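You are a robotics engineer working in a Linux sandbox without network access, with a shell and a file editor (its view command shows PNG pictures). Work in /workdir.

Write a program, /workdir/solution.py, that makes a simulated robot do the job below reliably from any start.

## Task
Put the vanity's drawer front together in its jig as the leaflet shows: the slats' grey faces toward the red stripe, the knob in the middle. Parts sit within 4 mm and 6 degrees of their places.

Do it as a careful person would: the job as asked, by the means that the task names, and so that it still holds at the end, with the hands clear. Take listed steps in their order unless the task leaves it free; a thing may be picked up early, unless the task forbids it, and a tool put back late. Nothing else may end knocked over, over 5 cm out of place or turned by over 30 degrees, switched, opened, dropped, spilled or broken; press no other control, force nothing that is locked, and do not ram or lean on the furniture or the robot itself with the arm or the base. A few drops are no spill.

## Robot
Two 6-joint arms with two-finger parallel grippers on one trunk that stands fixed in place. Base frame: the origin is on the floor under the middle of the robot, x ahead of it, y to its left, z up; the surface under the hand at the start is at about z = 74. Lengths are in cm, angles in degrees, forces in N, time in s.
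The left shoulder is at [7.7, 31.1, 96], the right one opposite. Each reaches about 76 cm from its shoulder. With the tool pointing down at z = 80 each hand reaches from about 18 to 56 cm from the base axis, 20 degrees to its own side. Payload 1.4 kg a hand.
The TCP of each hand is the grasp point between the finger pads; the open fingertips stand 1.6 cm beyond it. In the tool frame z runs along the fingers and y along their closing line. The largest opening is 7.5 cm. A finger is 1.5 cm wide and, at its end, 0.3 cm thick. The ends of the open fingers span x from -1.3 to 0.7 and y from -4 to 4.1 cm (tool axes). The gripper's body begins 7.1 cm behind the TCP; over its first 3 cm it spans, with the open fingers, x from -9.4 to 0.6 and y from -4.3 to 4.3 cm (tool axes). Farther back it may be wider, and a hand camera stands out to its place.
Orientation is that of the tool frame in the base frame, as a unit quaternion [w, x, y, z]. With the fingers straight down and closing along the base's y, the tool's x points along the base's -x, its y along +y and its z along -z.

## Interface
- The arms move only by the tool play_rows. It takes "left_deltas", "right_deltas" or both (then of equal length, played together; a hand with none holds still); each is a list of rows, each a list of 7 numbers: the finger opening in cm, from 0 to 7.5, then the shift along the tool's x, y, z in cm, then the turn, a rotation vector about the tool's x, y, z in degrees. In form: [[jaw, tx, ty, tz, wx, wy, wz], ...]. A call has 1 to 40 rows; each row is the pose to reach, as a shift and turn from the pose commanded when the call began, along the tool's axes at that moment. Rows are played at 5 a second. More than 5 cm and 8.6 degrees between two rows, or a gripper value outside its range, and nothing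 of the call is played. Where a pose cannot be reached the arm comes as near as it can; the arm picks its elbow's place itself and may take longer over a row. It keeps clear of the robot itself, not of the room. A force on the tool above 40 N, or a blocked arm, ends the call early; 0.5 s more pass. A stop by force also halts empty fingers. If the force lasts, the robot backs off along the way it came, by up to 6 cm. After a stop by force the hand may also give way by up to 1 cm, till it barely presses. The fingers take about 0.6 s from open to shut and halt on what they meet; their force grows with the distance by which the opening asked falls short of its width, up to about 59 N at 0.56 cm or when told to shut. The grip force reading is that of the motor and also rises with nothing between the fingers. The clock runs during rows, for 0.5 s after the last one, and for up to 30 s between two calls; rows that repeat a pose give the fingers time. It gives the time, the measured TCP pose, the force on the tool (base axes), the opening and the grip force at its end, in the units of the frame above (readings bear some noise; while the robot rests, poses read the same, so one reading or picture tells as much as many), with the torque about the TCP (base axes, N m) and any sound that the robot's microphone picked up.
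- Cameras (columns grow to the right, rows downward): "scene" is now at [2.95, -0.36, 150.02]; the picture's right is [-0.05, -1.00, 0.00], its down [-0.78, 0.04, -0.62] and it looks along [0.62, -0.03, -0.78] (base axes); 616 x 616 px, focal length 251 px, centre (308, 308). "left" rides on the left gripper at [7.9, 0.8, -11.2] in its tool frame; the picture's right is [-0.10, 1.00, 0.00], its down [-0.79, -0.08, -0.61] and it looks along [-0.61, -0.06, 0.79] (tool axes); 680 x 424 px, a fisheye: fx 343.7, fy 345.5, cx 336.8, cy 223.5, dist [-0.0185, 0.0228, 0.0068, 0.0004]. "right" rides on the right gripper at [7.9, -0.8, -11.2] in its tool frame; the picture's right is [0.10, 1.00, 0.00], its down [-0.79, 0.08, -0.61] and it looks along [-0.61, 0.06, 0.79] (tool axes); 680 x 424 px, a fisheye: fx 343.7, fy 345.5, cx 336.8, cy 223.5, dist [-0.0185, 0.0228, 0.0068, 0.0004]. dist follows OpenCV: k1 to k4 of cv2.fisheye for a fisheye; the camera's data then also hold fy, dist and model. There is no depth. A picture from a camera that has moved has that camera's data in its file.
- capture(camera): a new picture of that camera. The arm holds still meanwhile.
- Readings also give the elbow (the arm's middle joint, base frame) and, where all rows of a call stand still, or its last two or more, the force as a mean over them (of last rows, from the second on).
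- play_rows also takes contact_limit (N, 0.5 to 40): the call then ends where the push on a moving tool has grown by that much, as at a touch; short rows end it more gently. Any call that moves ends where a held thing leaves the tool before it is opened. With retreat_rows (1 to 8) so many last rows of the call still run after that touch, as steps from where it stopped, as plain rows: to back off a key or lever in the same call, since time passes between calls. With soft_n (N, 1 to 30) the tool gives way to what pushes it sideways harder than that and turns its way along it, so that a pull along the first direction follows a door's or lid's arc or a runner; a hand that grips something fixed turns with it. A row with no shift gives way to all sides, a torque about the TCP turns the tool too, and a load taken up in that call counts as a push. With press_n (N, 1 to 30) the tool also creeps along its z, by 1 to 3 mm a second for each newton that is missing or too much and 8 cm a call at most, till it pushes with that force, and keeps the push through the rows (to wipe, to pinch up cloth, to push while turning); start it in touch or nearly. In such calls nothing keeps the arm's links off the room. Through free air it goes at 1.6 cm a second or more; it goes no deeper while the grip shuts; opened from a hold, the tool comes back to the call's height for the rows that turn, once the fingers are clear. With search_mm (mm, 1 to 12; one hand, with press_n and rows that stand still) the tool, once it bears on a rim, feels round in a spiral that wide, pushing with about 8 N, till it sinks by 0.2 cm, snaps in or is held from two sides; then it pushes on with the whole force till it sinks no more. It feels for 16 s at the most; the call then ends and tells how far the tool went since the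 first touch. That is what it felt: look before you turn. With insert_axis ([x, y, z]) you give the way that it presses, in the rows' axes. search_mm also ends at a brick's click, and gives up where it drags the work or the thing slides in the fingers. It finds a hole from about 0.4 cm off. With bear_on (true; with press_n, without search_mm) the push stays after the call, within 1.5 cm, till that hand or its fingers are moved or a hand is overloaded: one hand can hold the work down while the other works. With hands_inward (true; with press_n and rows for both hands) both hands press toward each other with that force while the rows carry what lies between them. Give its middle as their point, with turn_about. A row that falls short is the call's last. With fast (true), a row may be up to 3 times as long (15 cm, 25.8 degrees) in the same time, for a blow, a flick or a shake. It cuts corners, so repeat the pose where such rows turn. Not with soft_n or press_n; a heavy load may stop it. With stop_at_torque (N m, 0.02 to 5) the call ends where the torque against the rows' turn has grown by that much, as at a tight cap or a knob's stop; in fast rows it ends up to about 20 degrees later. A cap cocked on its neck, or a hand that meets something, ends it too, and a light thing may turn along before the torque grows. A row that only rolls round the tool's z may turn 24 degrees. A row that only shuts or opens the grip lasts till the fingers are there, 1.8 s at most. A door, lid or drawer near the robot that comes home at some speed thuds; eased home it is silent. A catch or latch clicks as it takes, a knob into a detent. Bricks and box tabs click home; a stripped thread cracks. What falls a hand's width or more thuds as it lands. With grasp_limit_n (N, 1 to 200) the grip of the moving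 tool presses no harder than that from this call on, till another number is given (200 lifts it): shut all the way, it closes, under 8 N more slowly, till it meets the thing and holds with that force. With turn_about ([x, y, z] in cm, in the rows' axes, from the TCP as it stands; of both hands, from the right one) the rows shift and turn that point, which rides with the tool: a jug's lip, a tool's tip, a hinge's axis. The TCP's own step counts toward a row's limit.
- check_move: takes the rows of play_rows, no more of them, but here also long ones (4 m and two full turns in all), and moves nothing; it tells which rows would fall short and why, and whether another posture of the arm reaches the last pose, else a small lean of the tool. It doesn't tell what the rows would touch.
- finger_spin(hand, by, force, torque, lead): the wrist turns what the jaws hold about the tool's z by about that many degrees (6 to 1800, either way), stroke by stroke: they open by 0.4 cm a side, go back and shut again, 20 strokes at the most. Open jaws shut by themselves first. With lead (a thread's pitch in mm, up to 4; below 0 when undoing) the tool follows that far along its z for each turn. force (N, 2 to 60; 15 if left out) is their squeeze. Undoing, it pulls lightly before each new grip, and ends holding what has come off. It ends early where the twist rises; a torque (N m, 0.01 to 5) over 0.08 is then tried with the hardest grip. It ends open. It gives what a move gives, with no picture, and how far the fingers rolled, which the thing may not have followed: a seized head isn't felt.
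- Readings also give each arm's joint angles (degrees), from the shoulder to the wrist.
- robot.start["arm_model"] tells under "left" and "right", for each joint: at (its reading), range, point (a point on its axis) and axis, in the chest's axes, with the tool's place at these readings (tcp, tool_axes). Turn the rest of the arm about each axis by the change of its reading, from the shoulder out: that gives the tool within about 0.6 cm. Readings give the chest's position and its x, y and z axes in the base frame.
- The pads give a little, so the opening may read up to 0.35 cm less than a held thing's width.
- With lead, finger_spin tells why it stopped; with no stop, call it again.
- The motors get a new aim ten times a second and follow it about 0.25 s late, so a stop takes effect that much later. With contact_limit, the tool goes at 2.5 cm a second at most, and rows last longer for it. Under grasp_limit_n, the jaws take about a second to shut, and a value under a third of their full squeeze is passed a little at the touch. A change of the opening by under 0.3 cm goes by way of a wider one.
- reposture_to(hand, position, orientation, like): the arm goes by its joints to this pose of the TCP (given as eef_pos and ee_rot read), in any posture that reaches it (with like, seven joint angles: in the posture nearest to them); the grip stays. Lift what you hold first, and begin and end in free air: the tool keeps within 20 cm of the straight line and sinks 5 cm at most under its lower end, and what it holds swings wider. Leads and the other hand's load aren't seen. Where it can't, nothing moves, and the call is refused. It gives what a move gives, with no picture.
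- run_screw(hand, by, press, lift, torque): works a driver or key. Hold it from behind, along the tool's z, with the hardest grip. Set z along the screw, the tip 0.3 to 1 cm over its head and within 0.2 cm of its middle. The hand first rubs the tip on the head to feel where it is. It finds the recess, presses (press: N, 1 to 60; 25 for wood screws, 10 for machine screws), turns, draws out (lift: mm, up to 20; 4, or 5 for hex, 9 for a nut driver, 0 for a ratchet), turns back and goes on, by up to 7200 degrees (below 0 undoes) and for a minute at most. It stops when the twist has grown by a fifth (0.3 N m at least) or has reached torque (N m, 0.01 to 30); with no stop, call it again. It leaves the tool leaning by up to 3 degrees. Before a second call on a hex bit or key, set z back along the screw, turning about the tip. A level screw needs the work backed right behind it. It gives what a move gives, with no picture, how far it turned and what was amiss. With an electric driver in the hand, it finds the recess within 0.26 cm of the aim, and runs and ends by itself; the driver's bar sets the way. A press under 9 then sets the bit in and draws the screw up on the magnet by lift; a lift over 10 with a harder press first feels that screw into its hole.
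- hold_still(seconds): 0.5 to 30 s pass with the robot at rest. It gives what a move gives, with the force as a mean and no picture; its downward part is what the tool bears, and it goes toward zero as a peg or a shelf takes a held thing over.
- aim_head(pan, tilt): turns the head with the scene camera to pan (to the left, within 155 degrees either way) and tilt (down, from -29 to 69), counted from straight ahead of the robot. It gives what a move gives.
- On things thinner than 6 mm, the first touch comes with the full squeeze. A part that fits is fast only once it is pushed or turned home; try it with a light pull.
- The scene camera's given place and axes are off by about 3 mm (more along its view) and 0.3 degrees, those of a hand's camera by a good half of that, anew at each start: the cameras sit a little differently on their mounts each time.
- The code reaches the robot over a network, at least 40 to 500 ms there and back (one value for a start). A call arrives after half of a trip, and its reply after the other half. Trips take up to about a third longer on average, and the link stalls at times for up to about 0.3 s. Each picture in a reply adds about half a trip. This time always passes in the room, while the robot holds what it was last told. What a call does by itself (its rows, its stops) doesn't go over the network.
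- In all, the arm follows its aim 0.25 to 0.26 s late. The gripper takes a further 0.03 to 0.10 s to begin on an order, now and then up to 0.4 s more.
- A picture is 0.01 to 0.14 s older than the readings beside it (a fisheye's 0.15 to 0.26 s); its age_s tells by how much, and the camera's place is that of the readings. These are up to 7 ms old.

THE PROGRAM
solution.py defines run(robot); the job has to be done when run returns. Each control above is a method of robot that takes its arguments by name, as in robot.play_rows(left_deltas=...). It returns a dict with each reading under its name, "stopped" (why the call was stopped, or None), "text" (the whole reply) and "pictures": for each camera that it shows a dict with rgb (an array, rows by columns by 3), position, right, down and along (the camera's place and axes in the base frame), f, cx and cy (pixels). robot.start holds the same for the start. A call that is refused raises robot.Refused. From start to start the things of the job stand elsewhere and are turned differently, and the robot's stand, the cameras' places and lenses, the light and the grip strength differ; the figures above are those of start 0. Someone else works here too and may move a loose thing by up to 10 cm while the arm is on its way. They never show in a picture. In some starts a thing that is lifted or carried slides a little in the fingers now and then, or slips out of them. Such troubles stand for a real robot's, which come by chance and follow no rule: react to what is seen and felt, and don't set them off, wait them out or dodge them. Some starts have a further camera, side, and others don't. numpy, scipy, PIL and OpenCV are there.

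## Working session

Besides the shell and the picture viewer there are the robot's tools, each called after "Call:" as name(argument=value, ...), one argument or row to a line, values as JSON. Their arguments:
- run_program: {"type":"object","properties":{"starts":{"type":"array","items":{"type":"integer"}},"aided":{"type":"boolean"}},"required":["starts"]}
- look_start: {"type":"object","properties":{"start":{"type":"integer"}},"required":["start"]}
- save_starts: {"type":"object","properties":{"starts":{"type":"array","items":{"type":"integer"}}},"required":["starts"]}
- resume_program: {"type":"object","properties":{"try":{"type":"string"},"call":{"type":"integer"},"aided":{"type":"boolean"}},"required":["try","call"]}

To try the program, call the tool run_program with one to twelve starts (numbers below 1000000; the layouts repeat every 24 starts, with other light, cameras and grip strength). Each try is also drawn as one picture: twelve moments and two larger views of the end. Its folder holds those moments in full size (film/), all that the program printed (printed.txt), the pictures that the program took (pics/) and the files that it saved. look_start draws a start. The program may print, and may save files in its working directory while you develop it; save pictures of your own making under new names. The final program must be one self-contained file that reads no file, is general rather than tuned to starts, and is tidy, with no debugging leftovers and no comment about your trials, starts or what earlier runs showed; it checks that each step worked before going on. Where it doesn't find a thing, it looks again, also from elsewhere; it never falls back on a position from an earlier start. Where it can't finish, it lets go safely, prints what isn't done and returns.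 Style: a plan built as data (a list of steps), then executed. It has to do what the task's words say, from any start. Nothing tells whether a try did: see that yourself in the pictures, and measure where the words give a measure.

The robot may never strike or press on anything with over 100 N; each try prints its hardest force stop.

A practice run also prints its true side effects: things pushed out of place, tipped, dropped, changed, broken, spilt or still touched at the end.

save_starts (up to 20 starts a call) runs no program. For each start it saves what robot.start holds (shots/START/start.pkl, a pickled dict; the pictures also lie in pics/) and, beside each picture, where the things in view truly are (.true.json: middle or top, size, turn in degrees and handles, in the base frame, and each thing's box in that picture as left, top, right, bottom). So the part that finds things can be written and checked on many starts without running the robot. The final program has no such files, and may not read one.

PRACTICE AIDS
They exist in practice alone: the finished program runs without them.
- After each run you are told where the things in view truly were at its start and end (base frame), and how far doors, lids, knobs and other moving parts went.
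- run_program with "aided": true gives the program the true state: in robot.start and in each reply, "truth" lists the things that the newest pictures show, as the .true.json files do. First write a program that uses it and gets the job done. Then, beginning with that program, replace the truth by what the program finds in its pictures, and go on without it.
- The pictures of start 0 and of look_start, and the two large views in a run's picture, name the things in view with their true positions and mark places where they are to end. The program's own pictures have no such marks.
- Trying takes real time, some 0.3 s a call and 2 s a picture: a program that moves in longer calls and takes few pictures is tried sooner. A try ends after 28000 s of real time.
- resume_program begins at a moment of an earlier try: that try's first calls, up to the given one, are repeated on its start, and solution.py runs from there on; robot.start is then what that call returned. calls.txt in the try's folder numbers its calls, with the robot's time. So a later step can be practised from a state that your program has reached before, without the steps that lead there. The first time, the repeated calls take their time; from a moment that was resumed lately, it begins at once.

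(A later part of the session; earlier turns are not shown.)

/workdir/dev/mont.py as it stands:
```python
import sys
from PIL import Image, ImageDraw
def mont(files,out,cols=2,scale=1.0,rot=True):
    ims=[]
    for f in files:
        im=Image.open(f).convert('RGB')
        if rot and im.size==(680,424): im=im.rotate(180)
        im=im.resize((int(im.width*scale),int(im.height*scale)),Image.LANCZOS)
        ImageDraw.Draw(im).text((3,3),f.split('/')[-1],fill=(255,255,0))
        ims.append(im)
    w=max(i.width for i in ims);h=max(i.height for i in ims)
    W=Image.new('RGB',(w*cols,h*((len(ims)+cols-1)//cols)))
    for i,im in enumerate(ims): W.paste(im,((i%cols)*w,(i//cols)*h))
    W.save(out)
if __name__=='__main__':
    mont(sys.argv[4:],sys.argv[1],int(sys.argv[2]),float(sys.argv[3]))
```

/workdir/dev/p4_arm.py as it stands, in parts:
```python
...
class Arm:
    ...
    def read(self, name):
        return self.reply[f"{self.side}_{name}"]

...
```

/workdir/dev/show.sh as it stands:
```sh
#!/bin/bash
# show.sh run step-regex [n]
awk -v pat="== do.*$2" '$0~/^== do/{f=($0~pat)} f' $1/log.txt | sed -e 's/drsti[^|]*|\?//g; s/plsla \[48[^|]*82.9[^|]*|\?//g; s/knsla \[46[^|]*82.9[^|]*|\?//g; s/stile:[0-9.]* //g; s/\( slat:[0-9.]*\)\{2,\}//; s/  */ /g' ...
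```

Call:
run_program(
  starts=[13,24,29,30,47,49,50,51],
  aided=true,
)

```text
start 13: the program ran to its end; ended at 383 s after 177 calls; force stops 0; side effects: none; picture: runs/013_start13/film.png
truly, at the start (base frame, cm): drawer stile middle [49.9, 21.0, 80.1], turned -109.0 degrees; plain slat middle [52.0, 27.1, 80.1], turned -109.0 degrees; plain slat middle [56.2, 39.1, 80.1], turned -109.0 degrees; knob slat middle [52.7, 33.8, 80.0], turned -109.0 degrees; plain slat middle [63.0, -21.2, 80.1], turned -109.0 degrees; plain slat middle [58.3, -34.4, 80.1], turned -109.0 degrees; drawer stile middle [60.6, -27.8, 80.1], turned -109.0 degrees; grooved rail middle [40.8, -39.3, 76.2], turned -123.0 degrees; slotted strip middle [53.0, 29.9, 75.3], turned -109.0 degrees; slotted strip middle [60.0, -29.7, 75.3], turned -109.0 degrees
truly, at the end (base frame, cm): drawer stile middle [48.0, 5.0, 83.0], turned -90.0 degrees; plain slat middle [48.0, 1.5, 82.9], turned -90.0 degrees; plain slat middle [48.0, -1.7, 82.9], turned -90.0 degrees; knob slat middle [52.6, 33.8, 80.0], turned -109.0 degrees; plain slat middle [48.0, -11.4, 82.9], turned -90.0 degrees; plain slat middle [48.0, -8.2, 82.9], turned -90.0 degrees; drawer stile middle [48.0, -15.0, 83.0], turned -90.0 degrees; grooved rail middle [40.8, -39.3, 76.2], turned -123.0 degrees; slotted strip middle [53.0, 29.9, 75.3], turned -109.0 degrees; slotted strip middle [59.9, -29.7, 75.3], turned -109.0 degrees
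Trying again: the slat is not seen in its place
Trying again: the slat is not seen in its place
Trying again: the slat is not seen in its place
Stopped: the slat sits 0.5 cm off its place. Not done: slat, knob slat, top rail

start 24: the program ran to its end; ended at 421 s after 208 calls; force stops 0; side effects: none; picture: runs/013_start24/film.png
truly, at the start (base frame, cm): drawer stile middle [44.3, 16.9, 80.1], turned -107.0 degrees; plain slat middle [46.2, 23.2, 80.1], turned -107.0 degrees; plain slat middle [49.9, 35.3, 80.1], turned -107.0 degrees; knob slat middle [46.6, 29.8, 80.0], turned -107.0 degrees; plain slat middle [56.4, -17.4, 80.1], turned -103.0 degrees; plain slat middle [53.3, -31.1, 80.1], turned -103.0 degrees; drawer stile middle [54.9, -24.3, 80.1], turned -103.0 degrees; grooved rail middle [34.4, -25.2, 76.2], turned -91.0 degrees; slotted strip middle [47.1, 26.0, 75.3], turned -107.0 degrees; slotted strip middle [54.4, -26.2, 75.3], turned -103.0 degrees
truly, at the end (base frame, cm): drawer stile middle [48.0, 5.0, 83.0], turned -90.0 degrees; plain slat middle [48.0, 1.5, 82.9], turned -90.0 degrees; plain slat middle [48.0, -1.7, 82.9], turned -90.0 degrees; knob slat middle [46.5, -5.0, 82.9], turned -90.0 degrees; plain slat middle [48.0, -11.5, 82.9], turned -90.0 degrees; plain slat middle [48.1, -8.3, 82.9], turned -90.0 degrees; drawer stile middle [48.0, -15.0, 83.0], turned -90.0 degrees; grooved rail middle [34.4, -25.2, 76.2], turned -91.0 degrees; slotted strip middle [47.0, 26.1, 75.3], turned -107.0 degrees; slotted strip middle [54.4, -26.2, 75.3], turned -103.0 degrees
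Trying again: the slat is not seen in its place
Trying again: the slat sits 0.4 cm off its place
Trying again: the slat sits 0.4 cm off its place
Trying again: the slat sits 0.4 cm off its place
Stopped: the slat is not seen in its place. Not done: knob slat, top rail

start 29: the program ran to its end; ended at 598 s after 245 calls; force stops 0; side effects: none; picture: runs/013_start29/film.png
truly, at the start (base frame, cm): drawer stile middle [37.9, 11.4, 80.1], turned -114.0 degrees; plain slat middle [40.6, 17.3, 80.1], turned -114.0 degrees; plain slat middle [45.7, 28.9, 80.1], turned -114.0 degrees; knob slat middle [41.7, 23.9, 80.0], turned -114.0 degrees; plain slat middle [56.6, -25.6, 80.1], turned -71.0 degrees; plain slat middle [61.2, -38.8, 80.1], turned -71.0 degrees; drawer stile middle [58.9, -32.2, 80.1], turned -71.0 degrees; grooved rail middle [36.5, -35.0, 76.2], turned -122.0 degrees; slotted strip middle [41.8, 20.1, 75.3], turned -114.0 degrees
truly, at the end (base frame, cm): drawer stile middle [48.0, 5.0, 83.0], turned -90.0 degrees; plain slat middle [48.0, 1.5, 82.9], turned -90.0 degrees; plain slat middle [48.0, -1.7, 82.9], turned -90.0 degrees; knob slat middle [46.6, -4.9, 82.9], turned -90.0 degrees; plain slat middle [48.0, -11.5, 82.9], turned -90.0 degrees; plain slat middle [48.0, -8.3, 82.9], turned -90.0 degrees; drawer stile middle [48.0, -15.0, 83.0], turned -90.0 degrees; grooved rail middle [48.0, -5.0, 88.2], turned -90.0 degrees; slotted strip middle [41.7, 20.1, 75.3], turned -114.0 degrees; slotted strip middle [59.5, -34.1, 75.3], turned -71.0 degrees
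Trying again: the slat is not seen in its place
Trying again: the slat is not seen in its place
Trying again: the slat is not seen in its place
Trying again: the slat is not seen in its place
Trying again: the slat is not seen in its place
Stopped: the knob slat is not seen in its place. Not done: top rail

start 30: the program ran to its end; ended at 547 s after 257 calls; force stops 0; side effects: none; picture: runs/013_start30/film.png
truly, at the start (base frame, cm): drawer stile middle [48.7, 18.0, 80.1], turned -109.0 degrees; plain slat middle [50.7, 24.2, 80.1], turned -109.0 degrees; plain slat middle [54.8, 36.2, 80.1], turned -109.0 degrees; knob slat middle [51.3, 30.8, 80.0], turned -109.0 degrees; plain slat middle [58.2, -25.5, 80.1], turned -105.0 degrees; plain slat middle [54.5, -39.0, 80.1], turned -105.0 degrees; drawer stile middle [56.4, -32.2, 80.1], turned -105.0 degrees; grooved rail middle [32.0, -26.9, 76.2], turned -91.0 degrees; slotted strip middle [51.7, 27.0, 75.3], turned -109.0 degrees; slotted strip middle [55.8, -34.2, 75.3], turned -105.0 degrees
truly, at the end (base frame, cm): drawer stile middle [48.0, 5.0, 83.0], turned -90.0 degrees; plain slat middle [48.0, 1.5, 82.9], turned -90.0 degrees; plain slat middle [48.0, -1.7, 82.9], turned -90.0 degrees; knob slat middle [46.6, -5.0, 82.9], turned -90.0 degrees; plain slat middle [48.0, -11.5, 82.9], turned -90.0 degrees; plain slat middle [48.0, -8.3, 82.9], turned -90.0 degrees; drawer stile middle [48.0, -15.0, 83.0], turned -90.0 degrees; grooved rail middle [48.0, -5.0, 88.2], turned -90.0 degrees; slotted strip middle [51.6, 27.0, 75.3], turned -109.0 degrees; slotted strip middle [55.8, -34.1, 75.3], turned -105.0 degrees
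Trying again: the slat did not go home
Trying again: the slat did not go home
Trying again: the slat is not seen in its place
Trying again: the knob slat is not seen in its place
Trying again: the knob slat is not seen in its place
Trying again: the knob slat is not seen in its place
Stopped: the knob slat is not seen in its place. Not done: top rail

start 47: the program ran to its end; ended at 631 s after 253 calls; force stops 0; side effects: none; picture: runs/013_start47/film.png
truly, at the start (base frame, cm): drawer stile middle [53.0, 12.9, 80.1], turned -65.0 degrees; plain slat middle [50.3, 18.8, 80.1], turned -65.0 degrees; plain slat middle [45.0, 30.3, 80.1], turned -65.0 degrees; knob slat middle [46.1, 24.0, 80.0], turned -65.0 degrees; plain slat middle [59.9, -14.4, 80.1], turned -82.0 degrees; plain slat middle [61.9, -28.3, 80.1], turned -82.0 degrees; drawer stile middle [60.9, -21.3, 80.1], turned -82.0 degrees; grooved rail middle [44.7, -38.7, 76.2], turned -61.0 degrees; slotted strip middle [61.1, -23.3, 75.3], turned -82.0 degrees; slotted strip middle [49.0, 21.5, 75.3], turned -65.0 degrees
truly, at the end (base frame, cm): drawer stile middle [48.0, 5.0, 83.0], turned -90.0 degrees; plain slat middle [48.0, 1.5, 82.9], turned -90.0 degrees; plain slat middle [48.0, -1.7, 82.9], turned -90.0 degrees; knob slat middle [46.6, -5.1, 82.9], turned -90.0 degrees; plain slat middle [48.0, -11.5, 82.9], turned -90.0 degrees; plain slat middle [48.0, -8.3, 82.9], turned -90.0 degrees; drawer stile middle [48.0, -15.0, 83.0], turned -90.0 degrees; grooved rail middle [48.0, -5.0, 88.2], turned 90.0 degrees; slotted strip middle [48.9, 21.5, 75.3], turned -65.0 degrees; slotted strip middle [61.1, -23.3, 75.3], turned -82.0 degrees
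Trying again: the right arm does not reach [ 60. -14.  88.]
Trying again: the slat is not seen in its place
Trying again: the slat is not seen in its place
Trying again: the slat is not seen in its place
Trying again: the slat is not seen in its place
Stopped: the slat is not seen in its place. Not done: top rail

start 49: the program ran to its end; ended at 516 s after 249 calls; force stops 0; side effects: none; picture: runs/013_start49/film.png
truly, at the start (base frame, cm): drawer stile middle [42.6, 12.8, 80.1], turned -115.0 degrees; plain slat middle [45.4, 18.7, 80.1], turned -115.0 degrees; plain slat middle [50.8, 30.2, 80.1], turned -115.0 degrees; knob slat middle [46.7, 25.3, 80.0], turned -115.0 degrees; plain slat middle [55.4, -28.8, 80.1], turned -97.0 degrees; plain slat middle [53.7, -42.7, 80.1], turned -97.0 degrees; drawer stile middle [54.5, -35.7, 80.1], turned -97.0 degrees; grooved rail middle [40.2, -29.5, 76.2], turned -97.0 degrees; slotted strip middle [54.3, -37.7, 75.3], turned -97.0 degrees; slotted strip middle [46.7, 21.4, 75.3], turned -115.0 degrees
truly, at the end (base frame, cm): drawer stile middle [48.0, 5.0, 83.0], turned -90.0 degrees; plain slat middle [48.0, 1.5, 82.9], turned -90.0 degrees; plain slat middle [48.0, -1.7, 82.9], turned -90.0 degrees; knob slat middle [46.6, -5.0, 82.9], turned -90.0 degrees; plain slat middle [48.0, -11.5, 82.9], turned -90.0 degrees; plain slat middle [48.0, -8.3, 82.9], turned -90.0 degrees; drawer stile middle [48.0, -15.0, 83.0], turned -90.0 degrees; grooved rail middle [48.0, -5.0, 88.2], turned -90.0 degrees; slotted strip middle [54.2, -37.7, 75.3], turned -97.0 degrees; slotted strip middle [46.6, 21.5, 75.3], turned -115.0 degrees
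Trying again: the slat is not seen in its place
Trying again: the knob slat is not seen in its place
Trying again: the knob slat is not seen in its place
Trying again: the knob slat is not seen in its place
Stopped: the knob slat is not seen in its place. Not done: top rail

start 50: the program ran to its end; ended at 401 s after 193 calls; force stops 0; side effects: none; picture: runs/013_start50/film.png
truly, at the start (base frame, cm): drawer stile middle [42.9, 20.4, 80.1], turned -95.0 degrees; plain slat middle [43.4, 26.9, 80.1], turned -95.0 degrees; plain slat middle [44.6, 39.5, 80.1], turned -95.0 degrees; knob slat middle [42.4, 33.5, 80.0], turned -95.0 degrees; plain slat middle [63.3, -27.1, 80.1], turned -89.0 degrees; plain slat middle [63.5, -41.1, 80.1], turned -89.0 degrees; drawer stile middle [63.4, -34.1, 80.1], turned -89.0 degrees; grooved rail middle [43.5, -31.0, 76.2], turned -93.0 degrees; slotted strip middle [43.7, 29.8, 75.3], turned -95.0 degrees
truly, at the end (base frame, cm): drawer stile middle [48.0, 5.0, 83.0], turned -90.0 degrees; plain slat middle [48.0, 1.5, 82.9], turned -90.0 degrees; plain slat middle [48.0, -1.7, 82.9], turned -90.0 degrees; knob slat middle [46.5, -5.1, 82.9], turned -90.0 degrees; plain slat middle [48.0, -11.5, 82.9], turned -90.0 degrees; plain slat middle [48.0, -8.3, 82.9], turned -90.0 degrees; drawer stile middle [48.0, -15.0, 83.0], turned -90.0 degrees; grooved rail middle [43.5, -31.0, 76.2], turned -93.0 degrees; slotted strip middle [43.7, 29.9, 75.3], turned -95.0 degrees; slotted strip middle [63.4, -36.1, 75.3], turned -89.0 degrees
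Trying again: the slat is not seen in its place
Trying again: the slat sits 0.4 cm off its place
Trying again: the slat sits 0.5 cm off its place
Stopped: the slat sits 0.4 cm off its place. Not done: knob slat, top rail

start 51: the program ran to its end; ended at 620 s after 263 calls; force stops 0; side effects: none; picture: runs/013_start51/film.png
truly, at the start (base frame, cm): drawer stile middle [54.5, 21.1, 80.1], turned -89.0 degrees; plain slat middle [54.5, 27.6, 80.1], turned -89.0 degrees; plain slat middle [54.3, 40.3, 80.1], turned -89.0 degrees; knob slat middle [52.8, 34.1, 80.0], turned -89.0 degrees; plain slat middle [58.4, -21.4, 80.1], turned -81.0 degrees; plain slat middle [60.7, -35.2, 80.1], turned -81.0 degrees; drawer stile middle [59.5, -28.3, 80.1], turned -81.0 degrees; grooved rail middle [33.1, -23.0, 76.2], turned -105.0 degrees; slotted strip middle [54.4, 30.6, 75.3], turned -89.0 degrees; slotted strip middle [59.8, -30.3, 75.3], turned -81.0 degrees
truly, at the end (base frame, cm): drawer stile middle [48.0, 5.0, 83.0], turned -90.0 degrees; plain slat middle [48.0, 1.5, 82.9], turned -90.0 degrees; plain slat middle [48.0, -1.7, 82.9], turned -90.0 degrees; knob slat middle [46.6, -5.0, 82.9], turned -90.0 degrees; plain slat middle [48.0, -11.5, 82.9], turned -90.0 degrees; plain slat middle [48.0, -8.3, 82.9], turned -90.0 degrees; drawer stile middle [48.0, -15.0, 83.0], turned -90.0 degrees; grooved rail middle [48.0, -5.1, 88.2], turned -90.0 degrees; slotted strip middle [54.4, 30.6, 75.3], turned -89.0 degrees; slotted strip middle [59.8, -30.3, 75.3], turned -81.0 degrees
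Trying again: the slat did not go home
Trying again: the slat is not seen in its place
Trying again: the slat is not seen in its place
Trying again: the knob slat is not seen in its place
Trying again: the knob slat is not seen in its place
Trying again: the knob slat is not seen in its place
Stopped: the knob slat is not seen in its place. Not done: top rail
```

```bash
cd /workdir; awk '/^== do/{n++} n==6' runs/013_start13/log.txt | awk '/== check/{f=1} f' | grep -v truth | cut -c1-170 | head -60
```

```text
== check [('slat', 'right', -3.27)] 487s
== measure [-3.27] 487s
 right go<rise n5 t353.6 at [38.78 -6.4  93.76] err [ 0.08 -0.03 -0.23] F[1.1, 0.4, 0.3] w7.49 
  fit#97 r9 jig:0.98 stile:0.86 stile:0.78 slat:0.42 slat:0.38 slat:0.89 slat:0.88
      tool [ 0.03 -0.03  0.01  0.05  0.07  0.02] 
      stile [-0.    0.07  0.02 -0.57 -0.13  0.05]  in jig [-0.   10.08  8.95 -0.57 -0.13  0.05]
      stile [ 0.   -0.03  0.06  0.05  0.56 -0.04]  in jig [  0.   -10.04   8.99   0.05   0.56  -0.04]
      slat [-0.    0.07 -0.08 -0.21 -0.27  0.  ]  in jig [-0.   -6.43  8.85 -0.21 -0.27  0.  ]
      slat [-0.   -0.04 -0.08  0.4  -0.06  0.  ]  in jig [-0.    6.46  8.85  0.4  -0.06  0.  ]
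      slat [-0.   -0.02 -0.07 -0.64 -0.43 -0.  ]  in jig [-0.    3.25  8.86 -0.64 -0.43 -0.  ]
      slat [-0.    0.05 -0.07  0.05 -0.29 -0.01]  in jig [-0.   -3.22  8.86  0.05 -0.29 -0.01]
 right go<rise n4 t355.6 at [35.76 -6.35 90.84] err [ 0.06 -0.   -0.17] F[1.7, 0.8, 0.7] w7.49 
  fit#98 r9 jig:0.96 stile:0.92 stile:0.79 slat:0.23 slat:0.79 slat:0.84 slat:0.60
      tool [ 0.01 -0.06  0.07  0.09  0.    0.06] 
      stile [-0.    0.02 -0.01 -0.12  0.46  0.02]  in jig [-0.   10.03  8.92 -0.12  0.46  0.02]
      stile [ 0.   -0.02  0.06  0.23 -0.21 -0.02]  in jig [  0.   -10.03   8.99   0.23  -0.21  -0.02]
      slat [-0.   -0.15 -0.1  -0.1  -0.13 -0.  ]  in jig [-0.   -6.65  8.83 -0.1  -0.13 -0.  ]
      slat [-0.    0.52 -0.02 -0.19 -0.11 -0.  ]  in jig [-0.    7.02  8.91 -0.19 -0.11 -0.  ]
      slat [ 0.    0.03 -0.04 -0.41  0.01 -0.01]  in jig [ 0.    3.3   8.89 -0.41  0.01 -0.01]
      slat [-0.    0.02 -0.1   0.24 -0.13 -0.  ]  in jig [-0.   -3.25  8.83  0.24 -0.13 -0.  ]
!! TROUBLE in measure the slat is not seen in its place
!! TROUBLE in check the slat is not seen in its place
== back_off [] 494s
 right grip<back_off n3 t357.4 at [35.8  -6.42 90.8 ] err [ 0.06 -0.01 -0.18] F[1.0, 1.0, 0.6] w7.49 
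 right ease<back_off n6 t359.3 at [35.81 -6.41 91.37] err [ 0.01 -0.    0.04] F[-0.3, -0.7, -0.7] w7.49 
== check [('slat', 'right', -3.27)] 496s
== measure [-3.27] 496s
 right go<rise n4 t360.8 at [38.65 -6.35 94.09] err [-0.04  0.    0.08] F[-2.7, -0.4, -1.0] w7.49 
  fit#99 r9 jig:0.98 stile:0.87 stile:0.71 slat:0.42 slat:0.62 slat:0.89 slat:0.88
      tool [-0.01  0.12 -0.09 -0.22  0.03 -0.13] 
      stile [ 0.   -0.    0.03 -0.3  -0.1   0.04]  in jig [ 0.   10.01  8.96 -0.3  -0.1   0.04]
      stile [ 0.   -0.05  0.02  0.52  0.56 -0.02]  in jig [  0.   -10.06   8.95   0.52   0.56  -0.02]
      slat [-0.    0.05 -0.1  -0.21 -0.36  0.  ]  in jig [-0.   -6.45  8.83 -0.21 -0.36  0.  ]
      slat [-0.   -0.09 -0.08  0.44 -0.05  0.  ]  in jig [-0.    6.41  8.85  0.44 -0.05  0.  ]
      slat [-0.   -0.08 -0.07 -0.39 -0.34  0.01]  in jig [-0.    3.19  8.86 -0.39 -0.34  0.01]
      slat [-0.    0.02 -0.08  0.13 -0.34 -0.01]  in jig [-0.   -3.25  8.85  0.13 -0.34 -0.01]
 right go<rise n4 t362.9 at [35.73 -6.41 90.89] err [ 0.02 -0.02 -0.09] F[1.2, 0.9, 0.7] w7.49 
  fit#100 r9 jig:0.95 stile:0.88 stile:0.79 slat:0.23 slat:0.42 slat:0.78 slat:0.58
      tool [-0.01 -0.06  0.04  0.14 -0.02  0.06] 
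      stile [-0.    0.06 -0.02 -0.18  0.33  0.02]  in jig [-0.   10.07  8.91 -0.18  0.33  0.02]
      stile [ 0.   -0.01  0.07 -0.12 -0.19 -0.02]  in jig [  0.   -10.02   9.    -0.12  -0.19  -0.02]
      slat [-0.   -0.15 -0.11  0.25 -0.15 -0.01]  in jig [-0.   -6.65  8.82  0.25 -0.15 -0.01]
      slat [ 0.   -0.02  0.    0.35  0.15 -0.  ]  in jig [ 0.    6.48  8.93  0.35  0.15 -0.  ]
      slat [-0.    0.07 -0.06 -0.21 -0.05  0.  ]  in jig [-0.    3.34  8.87 -0.21 -0.05  0.  ]
      slat [-0.    0.04 -0.09  0.28 -0.1  -0.  ]  in jig [-0.   -3.23  8.84  0.28 -0.1  -0.  ]
!! TROUBLE in measure the slat is not seen in its place
!! TROUBLE in check the slat is not seen in its place
== back_off [] 503s
 right grip<back_off n3 t364.7 at [35.75 -6.47 90.87] err [ 0.01 -0.02 -0.1 ] F[1.2, -0.6, -0.3] w7.49 
 right ease<back_off n6 t366.6 at [35.74 -6.52 91.25] err [-0.01 -0.05 -0.08] F[0.3, -0.4, 0.8] w7.49 
== check [('slat', 'right', -3.27)] 505s
== measure [-3.27] 505s
 right go<rise n4 t368.1 at [38.71 -6.28 94.04] err [0.03 0.09 0.04] F[-0.2, -1.4, -0.5] w7.49 
  fit#101 r9 jig:0.98 stile:0.91 stile:0.77 slat:0.42 slat:0.88 slat:0.92 slat:0.87
      tool [ 0.02  0.07 -0.05 -0.15  0.09 -0.18] 
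      stile [ 0.   -0.01  0.02 -0.25 -0.1   0.03]  in jig [ 0.   10.    8.95 -0.25 -0.1   0.03]
      stile [ 0.   -0.05  0.02  0.54  0.54 -0.02]  in jig [  0.   -10.06   8.95   0.54   0.54  -0.02]
      slat [-0.    0.04 -0.09 -0.24 -0.35  0.  ]  in jig [-0.   -6.46  8.84 -0.24 -0.35  0.  ]
      slat [-0.01  0.49 -0.06 -0.31 -0.46 -0.  ]  in jig [-0.01  6.99  8.87 -0.31 -0.46 -0.  ]
      slat [-0.01 -0.07 -0.07 -0.28 -0.26  0.02]  in jig [-0.01  3.2   8.86 -0.28 -0.26  0.02]
```

```bash
cd /workdir; ls runs/013_start13/pics | tail -12; python3 dev/mont.py v/a.png 1 1.0 runs/013_start13/fit_097a.jpg runs/013_start13/fit_098a.jpg
```

```text
192_right.json
192_right.png
197_right.json
197_right.png
199_right.json
199_right.png
203_right.json
203_right.png
205_right.json
205_right.png
209_right.json
209_right.png
```

View /workdir/v/a.png

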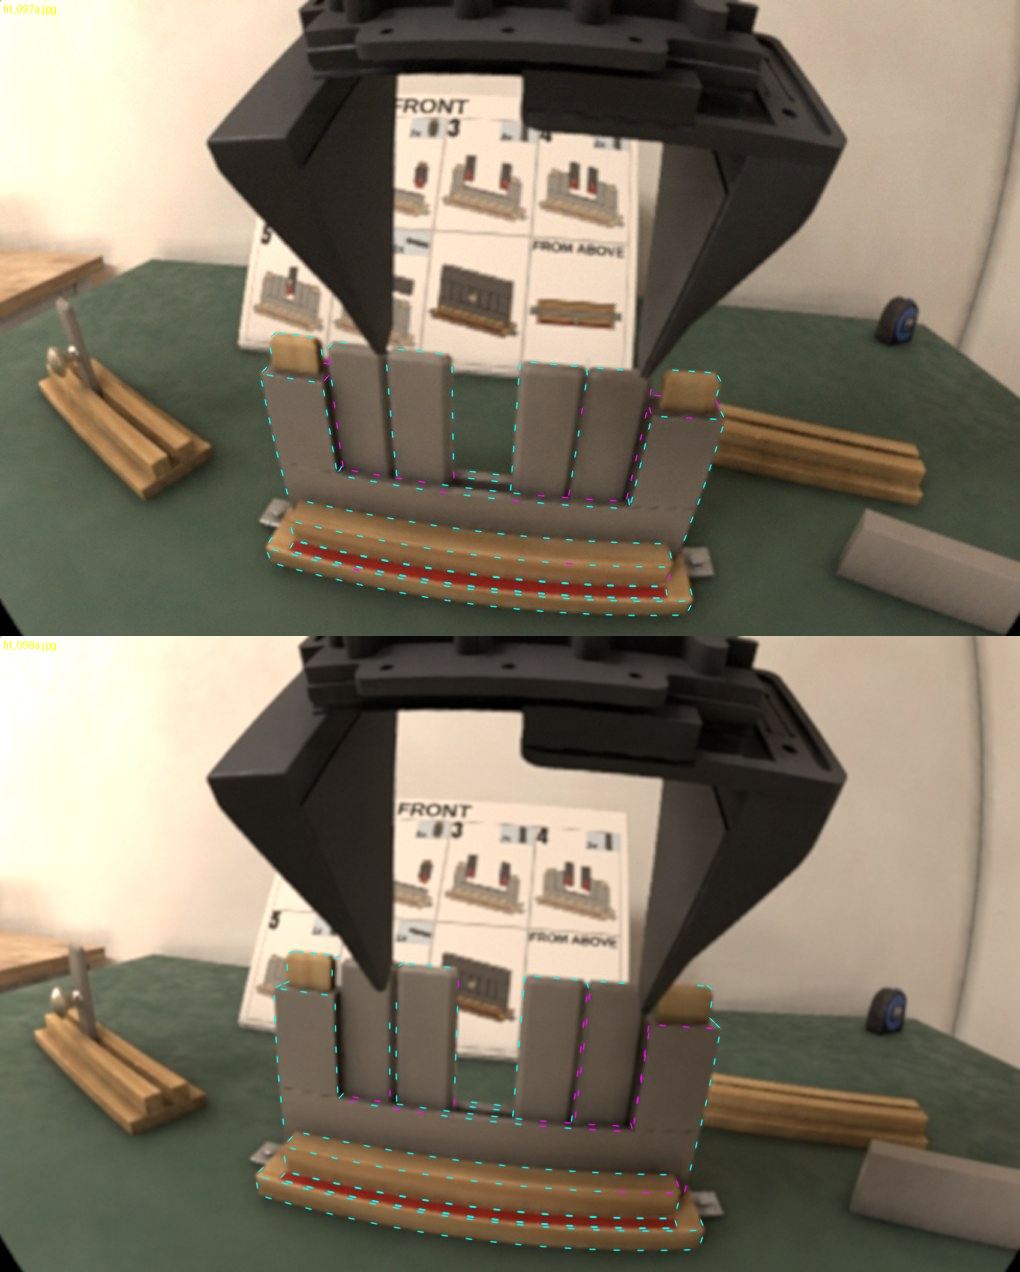

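```bash
cd /workdir; for s in 30 51; do grep -B22 -m1 "TROUBLE in seat" runs/013_start$s/log.txt | sed -e 's/drsti[^|]*|\?//g' | cut -c1-190; echo; done; grep -B12 -m1 "TROUBLE" runs/013_start47/log.txt | cut -c1-200
```

```text
 left ease<seat n12 t250.1 at [47.32 -3.38 87.02] err [-0.09 -0.03  1.83] F[-1.7, 0.2, 5.6] w3.1 held [-0.05  2.12  9.92  6.72 -0.79 -0.18] 
   truth  plsla [48.0, 1.5, 82.9] y0 t0 | plsla [47.9, -2.8, 83.0] y0 t7 | plsla [48.0, -11.5, 82.9] y0 t1 | 
  fit#80 r9 jig:0.98 stile:0.80 stile:0.77 slat:0.91 slat:0.84
      tool [ 0.   -0.04 -0.07  0.01  0.02  0.02] 
  fit#81 r9 slat:0.91
      slat [-0.01 -0.   -0.05  0.01 -0.09 -0.03]  in jig [-0.1   2.08  9.92  6.74 -0.86 -0.23]
      evidence 27.4
  fit#82 r24 slat:0.91
      slat [ 0.   -0.   -0.06  0.04 -0.13 -0.08]  in jig [-0.09  2.08  9.91  6.76 -0.89 -0.28]
      evidence 27.3
      kept slat  in jig [-0.1   2.08  9.92  6.74 -0.86 -0.23]
 left ease<seat n9 t253.2 at [47.25 -3.44 87.04] err [-0.18 -0.08  2.31] F[-1.9, 0.5, 6.4] w3.1 held [-0.12  2.06  9.89  6.52 -0.96 -0.28] 
   truth  plsla [48.0, 1.5, 82.9] y0 t0 | plsla [47.9, -2.8, 83.0] y0 t6 | plsla [48.0, -11.5, 82.9] y0 t1 | 
  fit#83 r9 jig:0.98 stile:0.80 stile:0.84 slat:0.91 slat:0.84
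      tool [-0.03  0.02 -0.01 -0.02 -0.    0.05] 
  fit#84 r9 slat:0.91
      slat [ 0.    0.   -0.01  0.02 -0.02 -0.02]  in jig [-0.1   2.08  9.91  6.58 -0.97 -0.33]
      evidence 27.7
  fit#85 r24 slat:0.91
      slat [ 0.   -0.   -0.01  0.04  0.   -0.07]  in jig [-0.1   2.08  9.9   6.6  -0.95 -0.38]
      evidence 27.7
      kept slat  in jig [-0.1   2.08  9.91  6.58 -0.97 -0.33]
!! TROUBLE in seat the slat did not go home

 left ease<seat n11 t306.3 at [47.78 -3.43 86.86] err [-0.   -0.04  1.6 ] F[-2.2, 1.5, 3.0] w3.09 held [ 0.05  2.13  9.7   7.12 -1.02 -0.1 ] 
   truth  plsla [48.0, 1.5, 82.9] y0 t0 | plsla [48.0, -2.8, 83.0] y0 t7 | plsla [48.0, -11.5, 82.9] y0 t0 | 
  fit#85 r9 jig:0.98 stile:0.80 stile:0.91 slat:0.76 slat:0.75
      tool [-0.01 -0.04 -0.04  0.12  0.06  0.04] 
  fit#86 r9 slat:0.76
      slat [ 0.   -0.01  0.07  0.06  0.2  -0.04]  in jig [ 0.03  2.06  9.8   7.11 -0.75 -0.22]
      evidence 22.8
  fit#87 r24 slat:0.76
      slat [ 0.01 -0.01  0.08  0.16  0.57 -0.08]  in jig [ 0.05  2.06  9.8   7.21 -0.38 -0.24]
      evidence 22.9
      kept slat  in jig [ 0.03  2.06  9.8   7.11 -0.75 -0.22]
 left ease<seat n10 t310.0 at [47.75 -3.43 86.86] err [-0.02 -0.05  2.18] F[-1.4, -0.4, 6.2] w3.09 held [ 0.04  2.11  9.77  6.97 -1.12 -0.13] 
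   truth  plsla [48.0, 1.5, 82.9] y0 t0 | plsla [48.0, -2.8, 83.0] y0 t7 | plsla [48.0, -11.5, 82.9] y0 t0 | 
  fit#88 r9 jig:0.98 stile:0.80 stile:0.91 slat:0.86 slat:0.75
      tool [-0.   -0.05 -0.04  0.04  0.05  0.06] 
  fit#89 r9 slat:0.90
      slat [-0.01  0.   -0.04  0.03 -0.06 -0.04]  in jig [ 0.    2.06  9.75  7.01 -1.13 -0.24]
      evidence 22.9
  fit#90 r24 slat:0.90
      slat [-0.    0.   -0.05  0.09 -0.01 -0.11]  in jig [ 0.01  2.06  9.74  7.07 -1.07 -0.31]
      evidence 22.9
      kept slat  in jig [ 0.    2.06  9.75  7.01 -1.13 -0.24]
!! TROUBLE in seat the slat did not go home

  fit#41 r9 jig:0.97 strip:0.94 strip:0.94 slat:0.94 slat:0.94
      tool [ 0.1  -0.01  0.   -0.07 -0.31 -0.01] 
      strip [ 0.08  0.2  -0.   -0.    0.    0.12]  at [ 61.02 -23.1   74.    -0.    -0.     8.49]
      slat [-0.   -0.03 -0.   -0.04 -0.04 -0.02]  at [ 59.69 -14.22  80.09   0.02  -0.64   8.36]
 right go<take n18 t161.0 at [ 59.58 -14.24  83.86] err [-0.08 -0.02 -0.33] F[0.5, 1.2, 0.1] w5.41 
   truth drsti [48.0, 5.0, 83.0] y0 t0 | drsti [48.0, -15.0, 83.0] y-1 t0
  fit#42 r9 jig:0.95 strip:0.87 strip:0.95 slat:0.94 slat:0.78
      tool [ 0.07 -0.08  0.03 -0.1  -0.09 -0.06] 
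      strip [ 0.02 -0.05 -0.   -0.    0.   -0.03]  at [ 61.04 -23.14  74.    -0.     0.     8.46]
      slat [ 0.   -0.   -0.01 -0.02  0.41 -0.01]  at [ 59.72 -14.27  80.08  -0.03  -0.23   8.32]
 right go<take n13 t165.5 at [ 59.77 -14.24  84.49] err [0.05 0.02 0.31] F[-1.1, 0.2, -0.7] w5.41 
 right grip<take n3 t167.6 at [ 59.86 -14.27  84.51] err [ 0.14 -0.01  0.31] F[1.3, 1.1, 2.2] w3.11 
!! TROUBLE in take the right arm does not reach [ 60. -14.  88.]
```

```bash
cd /workdir; bash dev/show.sh runs/013_start30 "left., 3.27" 90 | sed -n 22,75p
```

```text
 tool [ 0.04 0.05 0.02 -0.01 0.18 -0.21] 
 strip [-0.01 -0.03 -0. 0. -0. 0.12] at [ 50.97 27.01 74. 0. -0. -18.22]
 slat [ 0.01 0.01 -0. 0.06 0.31 0.04] at [ 54.03 36.23 80.11 0.25 0.94 -18.3 ]
 left grip<take n3 t226.2 at [54.2 36.39 84.15] err [ 0.1 0.11 -0.04] F[3.3, 1.2, -0.5] w3.1 
 left ease<take n10 t228.8 at [54.19 36.41 87.18] err [-0. 0.03 0.02] F[-1.0, -0.4, -0.5] w3.1 held [ 6.76 41.58 9.14 0.09 1.04 -18.26] 
 left go<rise n19 t233.4 at [39.98 -1.69 95.78] err [ 0.09 0.22 -0.23] F[1.8, -0.8, 0.6] w3.1 held [-8.27 3.49 17.84 0.28 11.72 -0.13] 
 truth plsla [39.7, -1.5, 91.8] y0 t11 | 
 fit#71 r9 jig:0.98
 tool [ 0.11 -0.06 -0.01 -0.14 -0.26 0.11] 
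 fit#72 r9 slat:0.92
 slat [ 0.02 -0.07 -0.1 -0.29 0.41 0.06] in jig [-8.36 3.38 17.69 0.18 11.87 -0.07]
 evidence 27.0
 fit#73 r24 slat:0.92
 slat [ 0.14 -0.08 -0.16 -0.21 1.33 0.05] in jig [-8.26 3.37 17.61 0.25 12.8 -0.09]
 evidence 27.2
 kept slat in jig [-8.36 3.38 17.69 0.18 11.87 -0.07]
 left go<approach n4 t235.3 at [44.85 -3.21 92.52] err [-0.06 0.24 0.19] F[-0.2, 1.0, -0.6] w3.1 held [-2.58 2.38 14.39 6.5 0.48 0.32] 
== enter [1.8999999999999995, (1, 0, 0)] 313s
 left go<line_up n15 t239.0 at [47.4 -3.41 89.78] err [ 0. 0.05 -0.05] F[-0.7, 0.2, -0.6] w3.1 held [ 0. 2.23 11.65 7.24 0.05 0.21] 
 truth plsla [48.1, -2.7, 85.7] y0 t7 | 
 fit#74 r9 jig:0.96
 tool [-0.09 -0. -0.01 0.02 -0.08 -0.04] 
 fit#75 r9 slat:0.93
 slat [ 0.05 0.01 0.14 -0.13 0.13 -0.01] in jig [ 0.12 2.21 11.85 7.07 0.09 0.22]
 evidence 36.4
 fit#76 r24 slat:0.93
 slat [ 0.02 0.01 0.16 -0.27 -0.37 -0.02] in jig [ 0.1 2.21 11.87 6.94 -0.41 0.19]
 evidence 36.3
 kept slat in jig [ 0.12 2.21 11.85 7.07 0.09 0.22]
 left ease<enter n16 t243.5 at [47.34 -3.45 87.88] err [ 0.02 0.01 -0. ] F[-1.0, 0.0, -1.0] w3.1 held [-0. 2.16 9.88 6.77 0.14 0.01] 
== seat [] 324s
 left ease<seat n12 t246.5 at [47.32 -3.42 87.07] err [-0.01 0.04 0.49] F[-1.2, -0.2, 1.1] w3.1 held [ 0. 2.19 9.08 6.87 -0.21 0.04] 
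 truth plsla [47.9, -2.7, 83.0] y0 t6 | 
 fit#77 r9 jig:0.98
 tool [-0. -0.01 -0.01 0.11 -0.08 0.06] 
 fit#78 r9 slat:0.91
 slat [-0. 0. 0.1 0.03 0.2 -0.03] in jig [-0. 2.17 9.18 6.84 -0.08 -0.09]
 evidence 24.8
 fit#79 r24 slat:0.92
 slat [-0.08 0.01 0.9 0.01 -0.17 -0.08] in jig [-0.08 2.08 9.98 6.83 -0.44 -0.16]
 evidence 29.4
 kept slat in jig [-0.08 2.08 9.98 6.83 -0.44 -0.16]
 left ease<seat n12 t250.1 at [47.32 -3.38 87.02] err [-0.09 -0.03 1.83] F[-1.7, 0.2, 5.6] w3.1 held [-0.05 2.12 9.92 6.72 -0.79 -0.18] 
 truth plsla [47.9, -2.8, 83.0] y0 t7 | 
 fit#80 r9 jig:0.98
 tool [ 0. -0.04 -0.07 0.01 0.02 0.02] 
 fit#81 r9 slat:0.91
 slat [-0.01 -0. -0.05 0.01 -0.09 -0.03] in jig [-0.1 2.08 9.92 6.74 -0.86 -0.23]
 evidence 27.4
 fit#82 r24 slat:0.91
 slat [ 0. -0. -0.06 0.04 -0.13 -0.08] in jig [-0.09 2.08 9.91 6.76 -0.89 -0.28]
 evidence 27.3
 kept slat in jig [-0.1 2.08 9.92 6.74 -0.86 -0.23]
 left ease<seat n9 t253.2 at [47.25 -3.44 87.04] err [-0.18 -0.08 2.31] F[-1.9, 0.5, 6.4] w3.1 held [-0.12 2.06 9.89 6.52 -0.96 -0.28] 
```

```bash
cd /workdir; cat > dev/resid.py <<'EOF'
# believed pose of the held part after each look, against the truth
import sys,re,glob,numpy as np
np.set_printoptions(precision=2,suppress=True,linewidth=200)
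allr={}
for d in sorted(glob.glob(sys.argv[1])):
    L=open(d+'/log.txt').read().splitlines(); truth=[];step='';out=[];phase=''
    for l in L:
        if l.startswith('== do'): step=re.search(r"\(\'(.*?)\', \'(.*?)\', (.*?)\)",l); name=step[1]; step=f'{step[1]}{step[3]}'
        m=re.match(r' (left|right) \S+<(\w+)',l)
        if m: phase=m[2]
        if l.startswith('   truth'): truth=[(m[1],np.array(eval(m[2])),float(m[3]),float(m[4])) for m in re.finditer(r'(\w+) (\[.*?\]) y(\S+) t(\S+)',l)]
        m=re.match(r'  fit#(\d+)',l)
        if m: n=m[1]
        m=re.match(r'\s+kept ([a-z ]+)\s+in jig \[(.*?)\]',l)
        if m and truth:
            v=np.array(m[2].split(),float); c=v[:3]+(48,-5,74)
            if 'knob' in m[1]:
                p=np.radians(v[4]); c=c+(-1.4*np.cos(p),-1.4*np.radians(v[5]),1.4*np.sin(p))
            if 'stile' in m[1]: c=c+(0,0,0.05)
            t=min(truth,key=lambda t:np.linalg.norm(t[1]-c))
            r=np.r_[c-t[1],np.hypot(v[3],v[4])-t[3],(v[5]-t[2]+90)%180-90]
            allr.setdefault((name,phase),[]).append(r)
            if (np.abs(r[:3]).max()>0.3 or abs(r[3])>2) and phase!='seat': out.append(f'{step} {phase} #{n} {r}')
    for o in out: print(d[5:],o)
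for k,r in sorted(allr.items()): print(k,len(r),'median',np.median(r,0),'sd',np.std(r,0))
EOF
python3 dev/resid.py 'runs/013*'; for d in runs/013*; do echo $d $(grep -c "== nudge" $d/log.txt) $(awk '/== do/{split($0,a,"[(,)]"); s=a[2] a[4]} /ease<enter/{c[s]++} END{for(k in c) if(c[k]>1) printf "%s:%d ",k,c[k]}' $d/log.txt); done
```

```text
013_start30 stile10.01 rise #14 [ 0.32 -0.06  0.07  0.2  -0.64]
013_start30 slat3.27 rise #88 [ 0.19 -0.1   1.04  0.61 -0.21]
013_start30 slat3.27 line_up #91 [ 0.03 -0.24  1.06 -0.15  0.18]
013_start30 slat3.27 rise #103 [ 0.11 -0.08  0.65  0.27 -0.34]
013_start30 slat3.27 line_up #106 [-0.01 -0.13  0.53  0.78  0.07]
013_start47 knob slat0.0 rise #108 [ 0.02  0.   -0.16 -2.67 -2.09]
013_start47 knob slat0.0 line_up #111 [-0.04  0.   -0.08 -2.66 -2.12]
('knob slat', 'line_up') 15 median [ 0.01 -0.03 -0.08 -1.23 -0.13] sd [0.04 0.04 0.03 0.57 0.85]
('knob slat', 'rise') 7 median [ 0.   -0.02 -0.08 -1.69 -0.19] sd [0.04 0.03 0.05 0.57 0.78]
('knob slat', 'seat') 8 median [ 0.    0.01 -0.1  -0.44 -0.07] sd [0.04 0.02 0.01 0.84 0.68]
('slat', 'line_up') 39 median [ 0.03 -0.01 -0.07  0.05  0.03] sd [0.05 0.05 0.21 0.28 0.25]
('slat', 'rise') 35 median [ 0.01 -0.02 -0.07 -0.28 -0.04] sd [0.08 0.05 0.23 0.73 0.29]
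('slat', 'seat') 41 median [ 0.04 -0.04 -0.03  0.06 -0.05] sd [0.04 0.06 0.4  0.23 0.19]
('stile', 'line_up') 16 median [ 0.14 -0.01 -0.04 -0.05  0.06] sd [0.04 0.04 0.04 0.5  0.41]
('stile', 'rise') 16 median [ 0.16 -0.03  0.01 -0.11 -0.  ] sd [0.07 0.06 0.03 0.39 0.46]
('stile', 'seat') 16 median [ 0.13  0.01 -0.04 -0.67 -0.04] sd [0.03 0.03 0.02 0.53 0.45]
('top rail', 'line_up') 10 median [-0.04 -0.01 -0.05 -0.42  0.11] sd [0.04 0.06 0.03 0.17 0.18]
('top rail', 'rise') 5 median [ 0.02  0.    0.   -0.65 -0.48] sd [0.03 0.03 0.03 0.13 0.17]
('top rail', 'seat') 5 median [-0.01  0.   -0.09  0.39 -0.18] sd [0.03 0.04 0.06 0.33 0.06]
runs/013_start13 1
runs/013_start24 0 'knob slat' 0.0:2
runs/013_start29 1 'knob slat' 0.0:2
runs/013_start30 0 'knob slat' 0.0:2 'slat' 3.27:3
runs/013_start47 0 'knob slat' 0.0:3
runs/013_start49 1 'knob slat' 0.0:2
runs/013_start50 0 'knob slat' 0.0:2
runs/013_start51 1 'knob slat' 0.0:2 'slat' 3.27:2
```

```bash
cd /workdir; ls runs/013_start30/fit_0{86,87,88,89,90,91}*; python3 dev/mont.py v/a.png 2 0.8 runs/013_start30/fit_073a.jpg runs/013_start30/fit_088a.jpg runs/013_start30/fit_076a.jpg runs/013_start30/fit_091a.jpg; grep -A14 "fit#86" runs/013_start30/log.txt | cut -c1-150
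```

```text
runs/013_start30/fit_086a.jpg
runs/013_start30/fit_087a.jpg
runs/013_start30/fit_088a.jpg
runs/013_start30/fit_089a.jpg
runs/013_start30/fit_090a.jpg
runs/013_start30/fit_091a.jpg
  fit#86 r9 jig:0.93 stile:0.93 stile:0.91 slat:0.88 slat:0.64
      tool [ 0.1  -0.08  0.02 -0.06 -0.11  0.12] 
  fit#87 r9 slat:0.53
      slat [ 0.09 -0.01  0.17 -0.04 -0.01  0.02]  in jig [-8.21  3.3  18.64  0.23 11.61 -0.21]
      evidence 17.7
  fit#88 r24 slat:0.49
      slat [ 0.14 -0.02  0.32  0.1  -0.03 -0.03]  in jig [-8.13  3.29 18.78  0.36 11.59 -0.27]
      evidence 12.0
      kept slat  in jig [-8.21  3.3  18.64  0.23 11.61 -0.21]
 left go<approach n4 t262.4 at [44.77 -3.1  91.26] err [-0.09  0.21  0.05] F[-1.5, 1.2, -0.5] w3.1 held [-2.59  2.4  14.26  6.89  0.42  0.31] 
== enter [1.8999999999999995, (1, 0, 0)] 358s
 left go<line_up n15 t266.1 at [47.35 -3.28 88.79] err [0.01 0.04 0.09] F[-0.3, 0.5, -0.9] w3.1 held [ 0.01  2.21 11.78  6.95  0.02  0.13] 
   truth drsti [48.0, 5.0, 83.0] y0 t0 | plsla [48.0, 1.5, 82.9] y0 t0 | plsla [48.0, -2.5, 84.7] y0 t7 | plsla [48.0, -11.5, 82.9] y0 t1 | drsti [48.
  fit#89 r9 jig:0.93 stile:0.81 stile:0.84 slat:0.90 slat:0.75
      tool [-0.06  0.03  0.02 -0.    0.04 -0.05] 
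```

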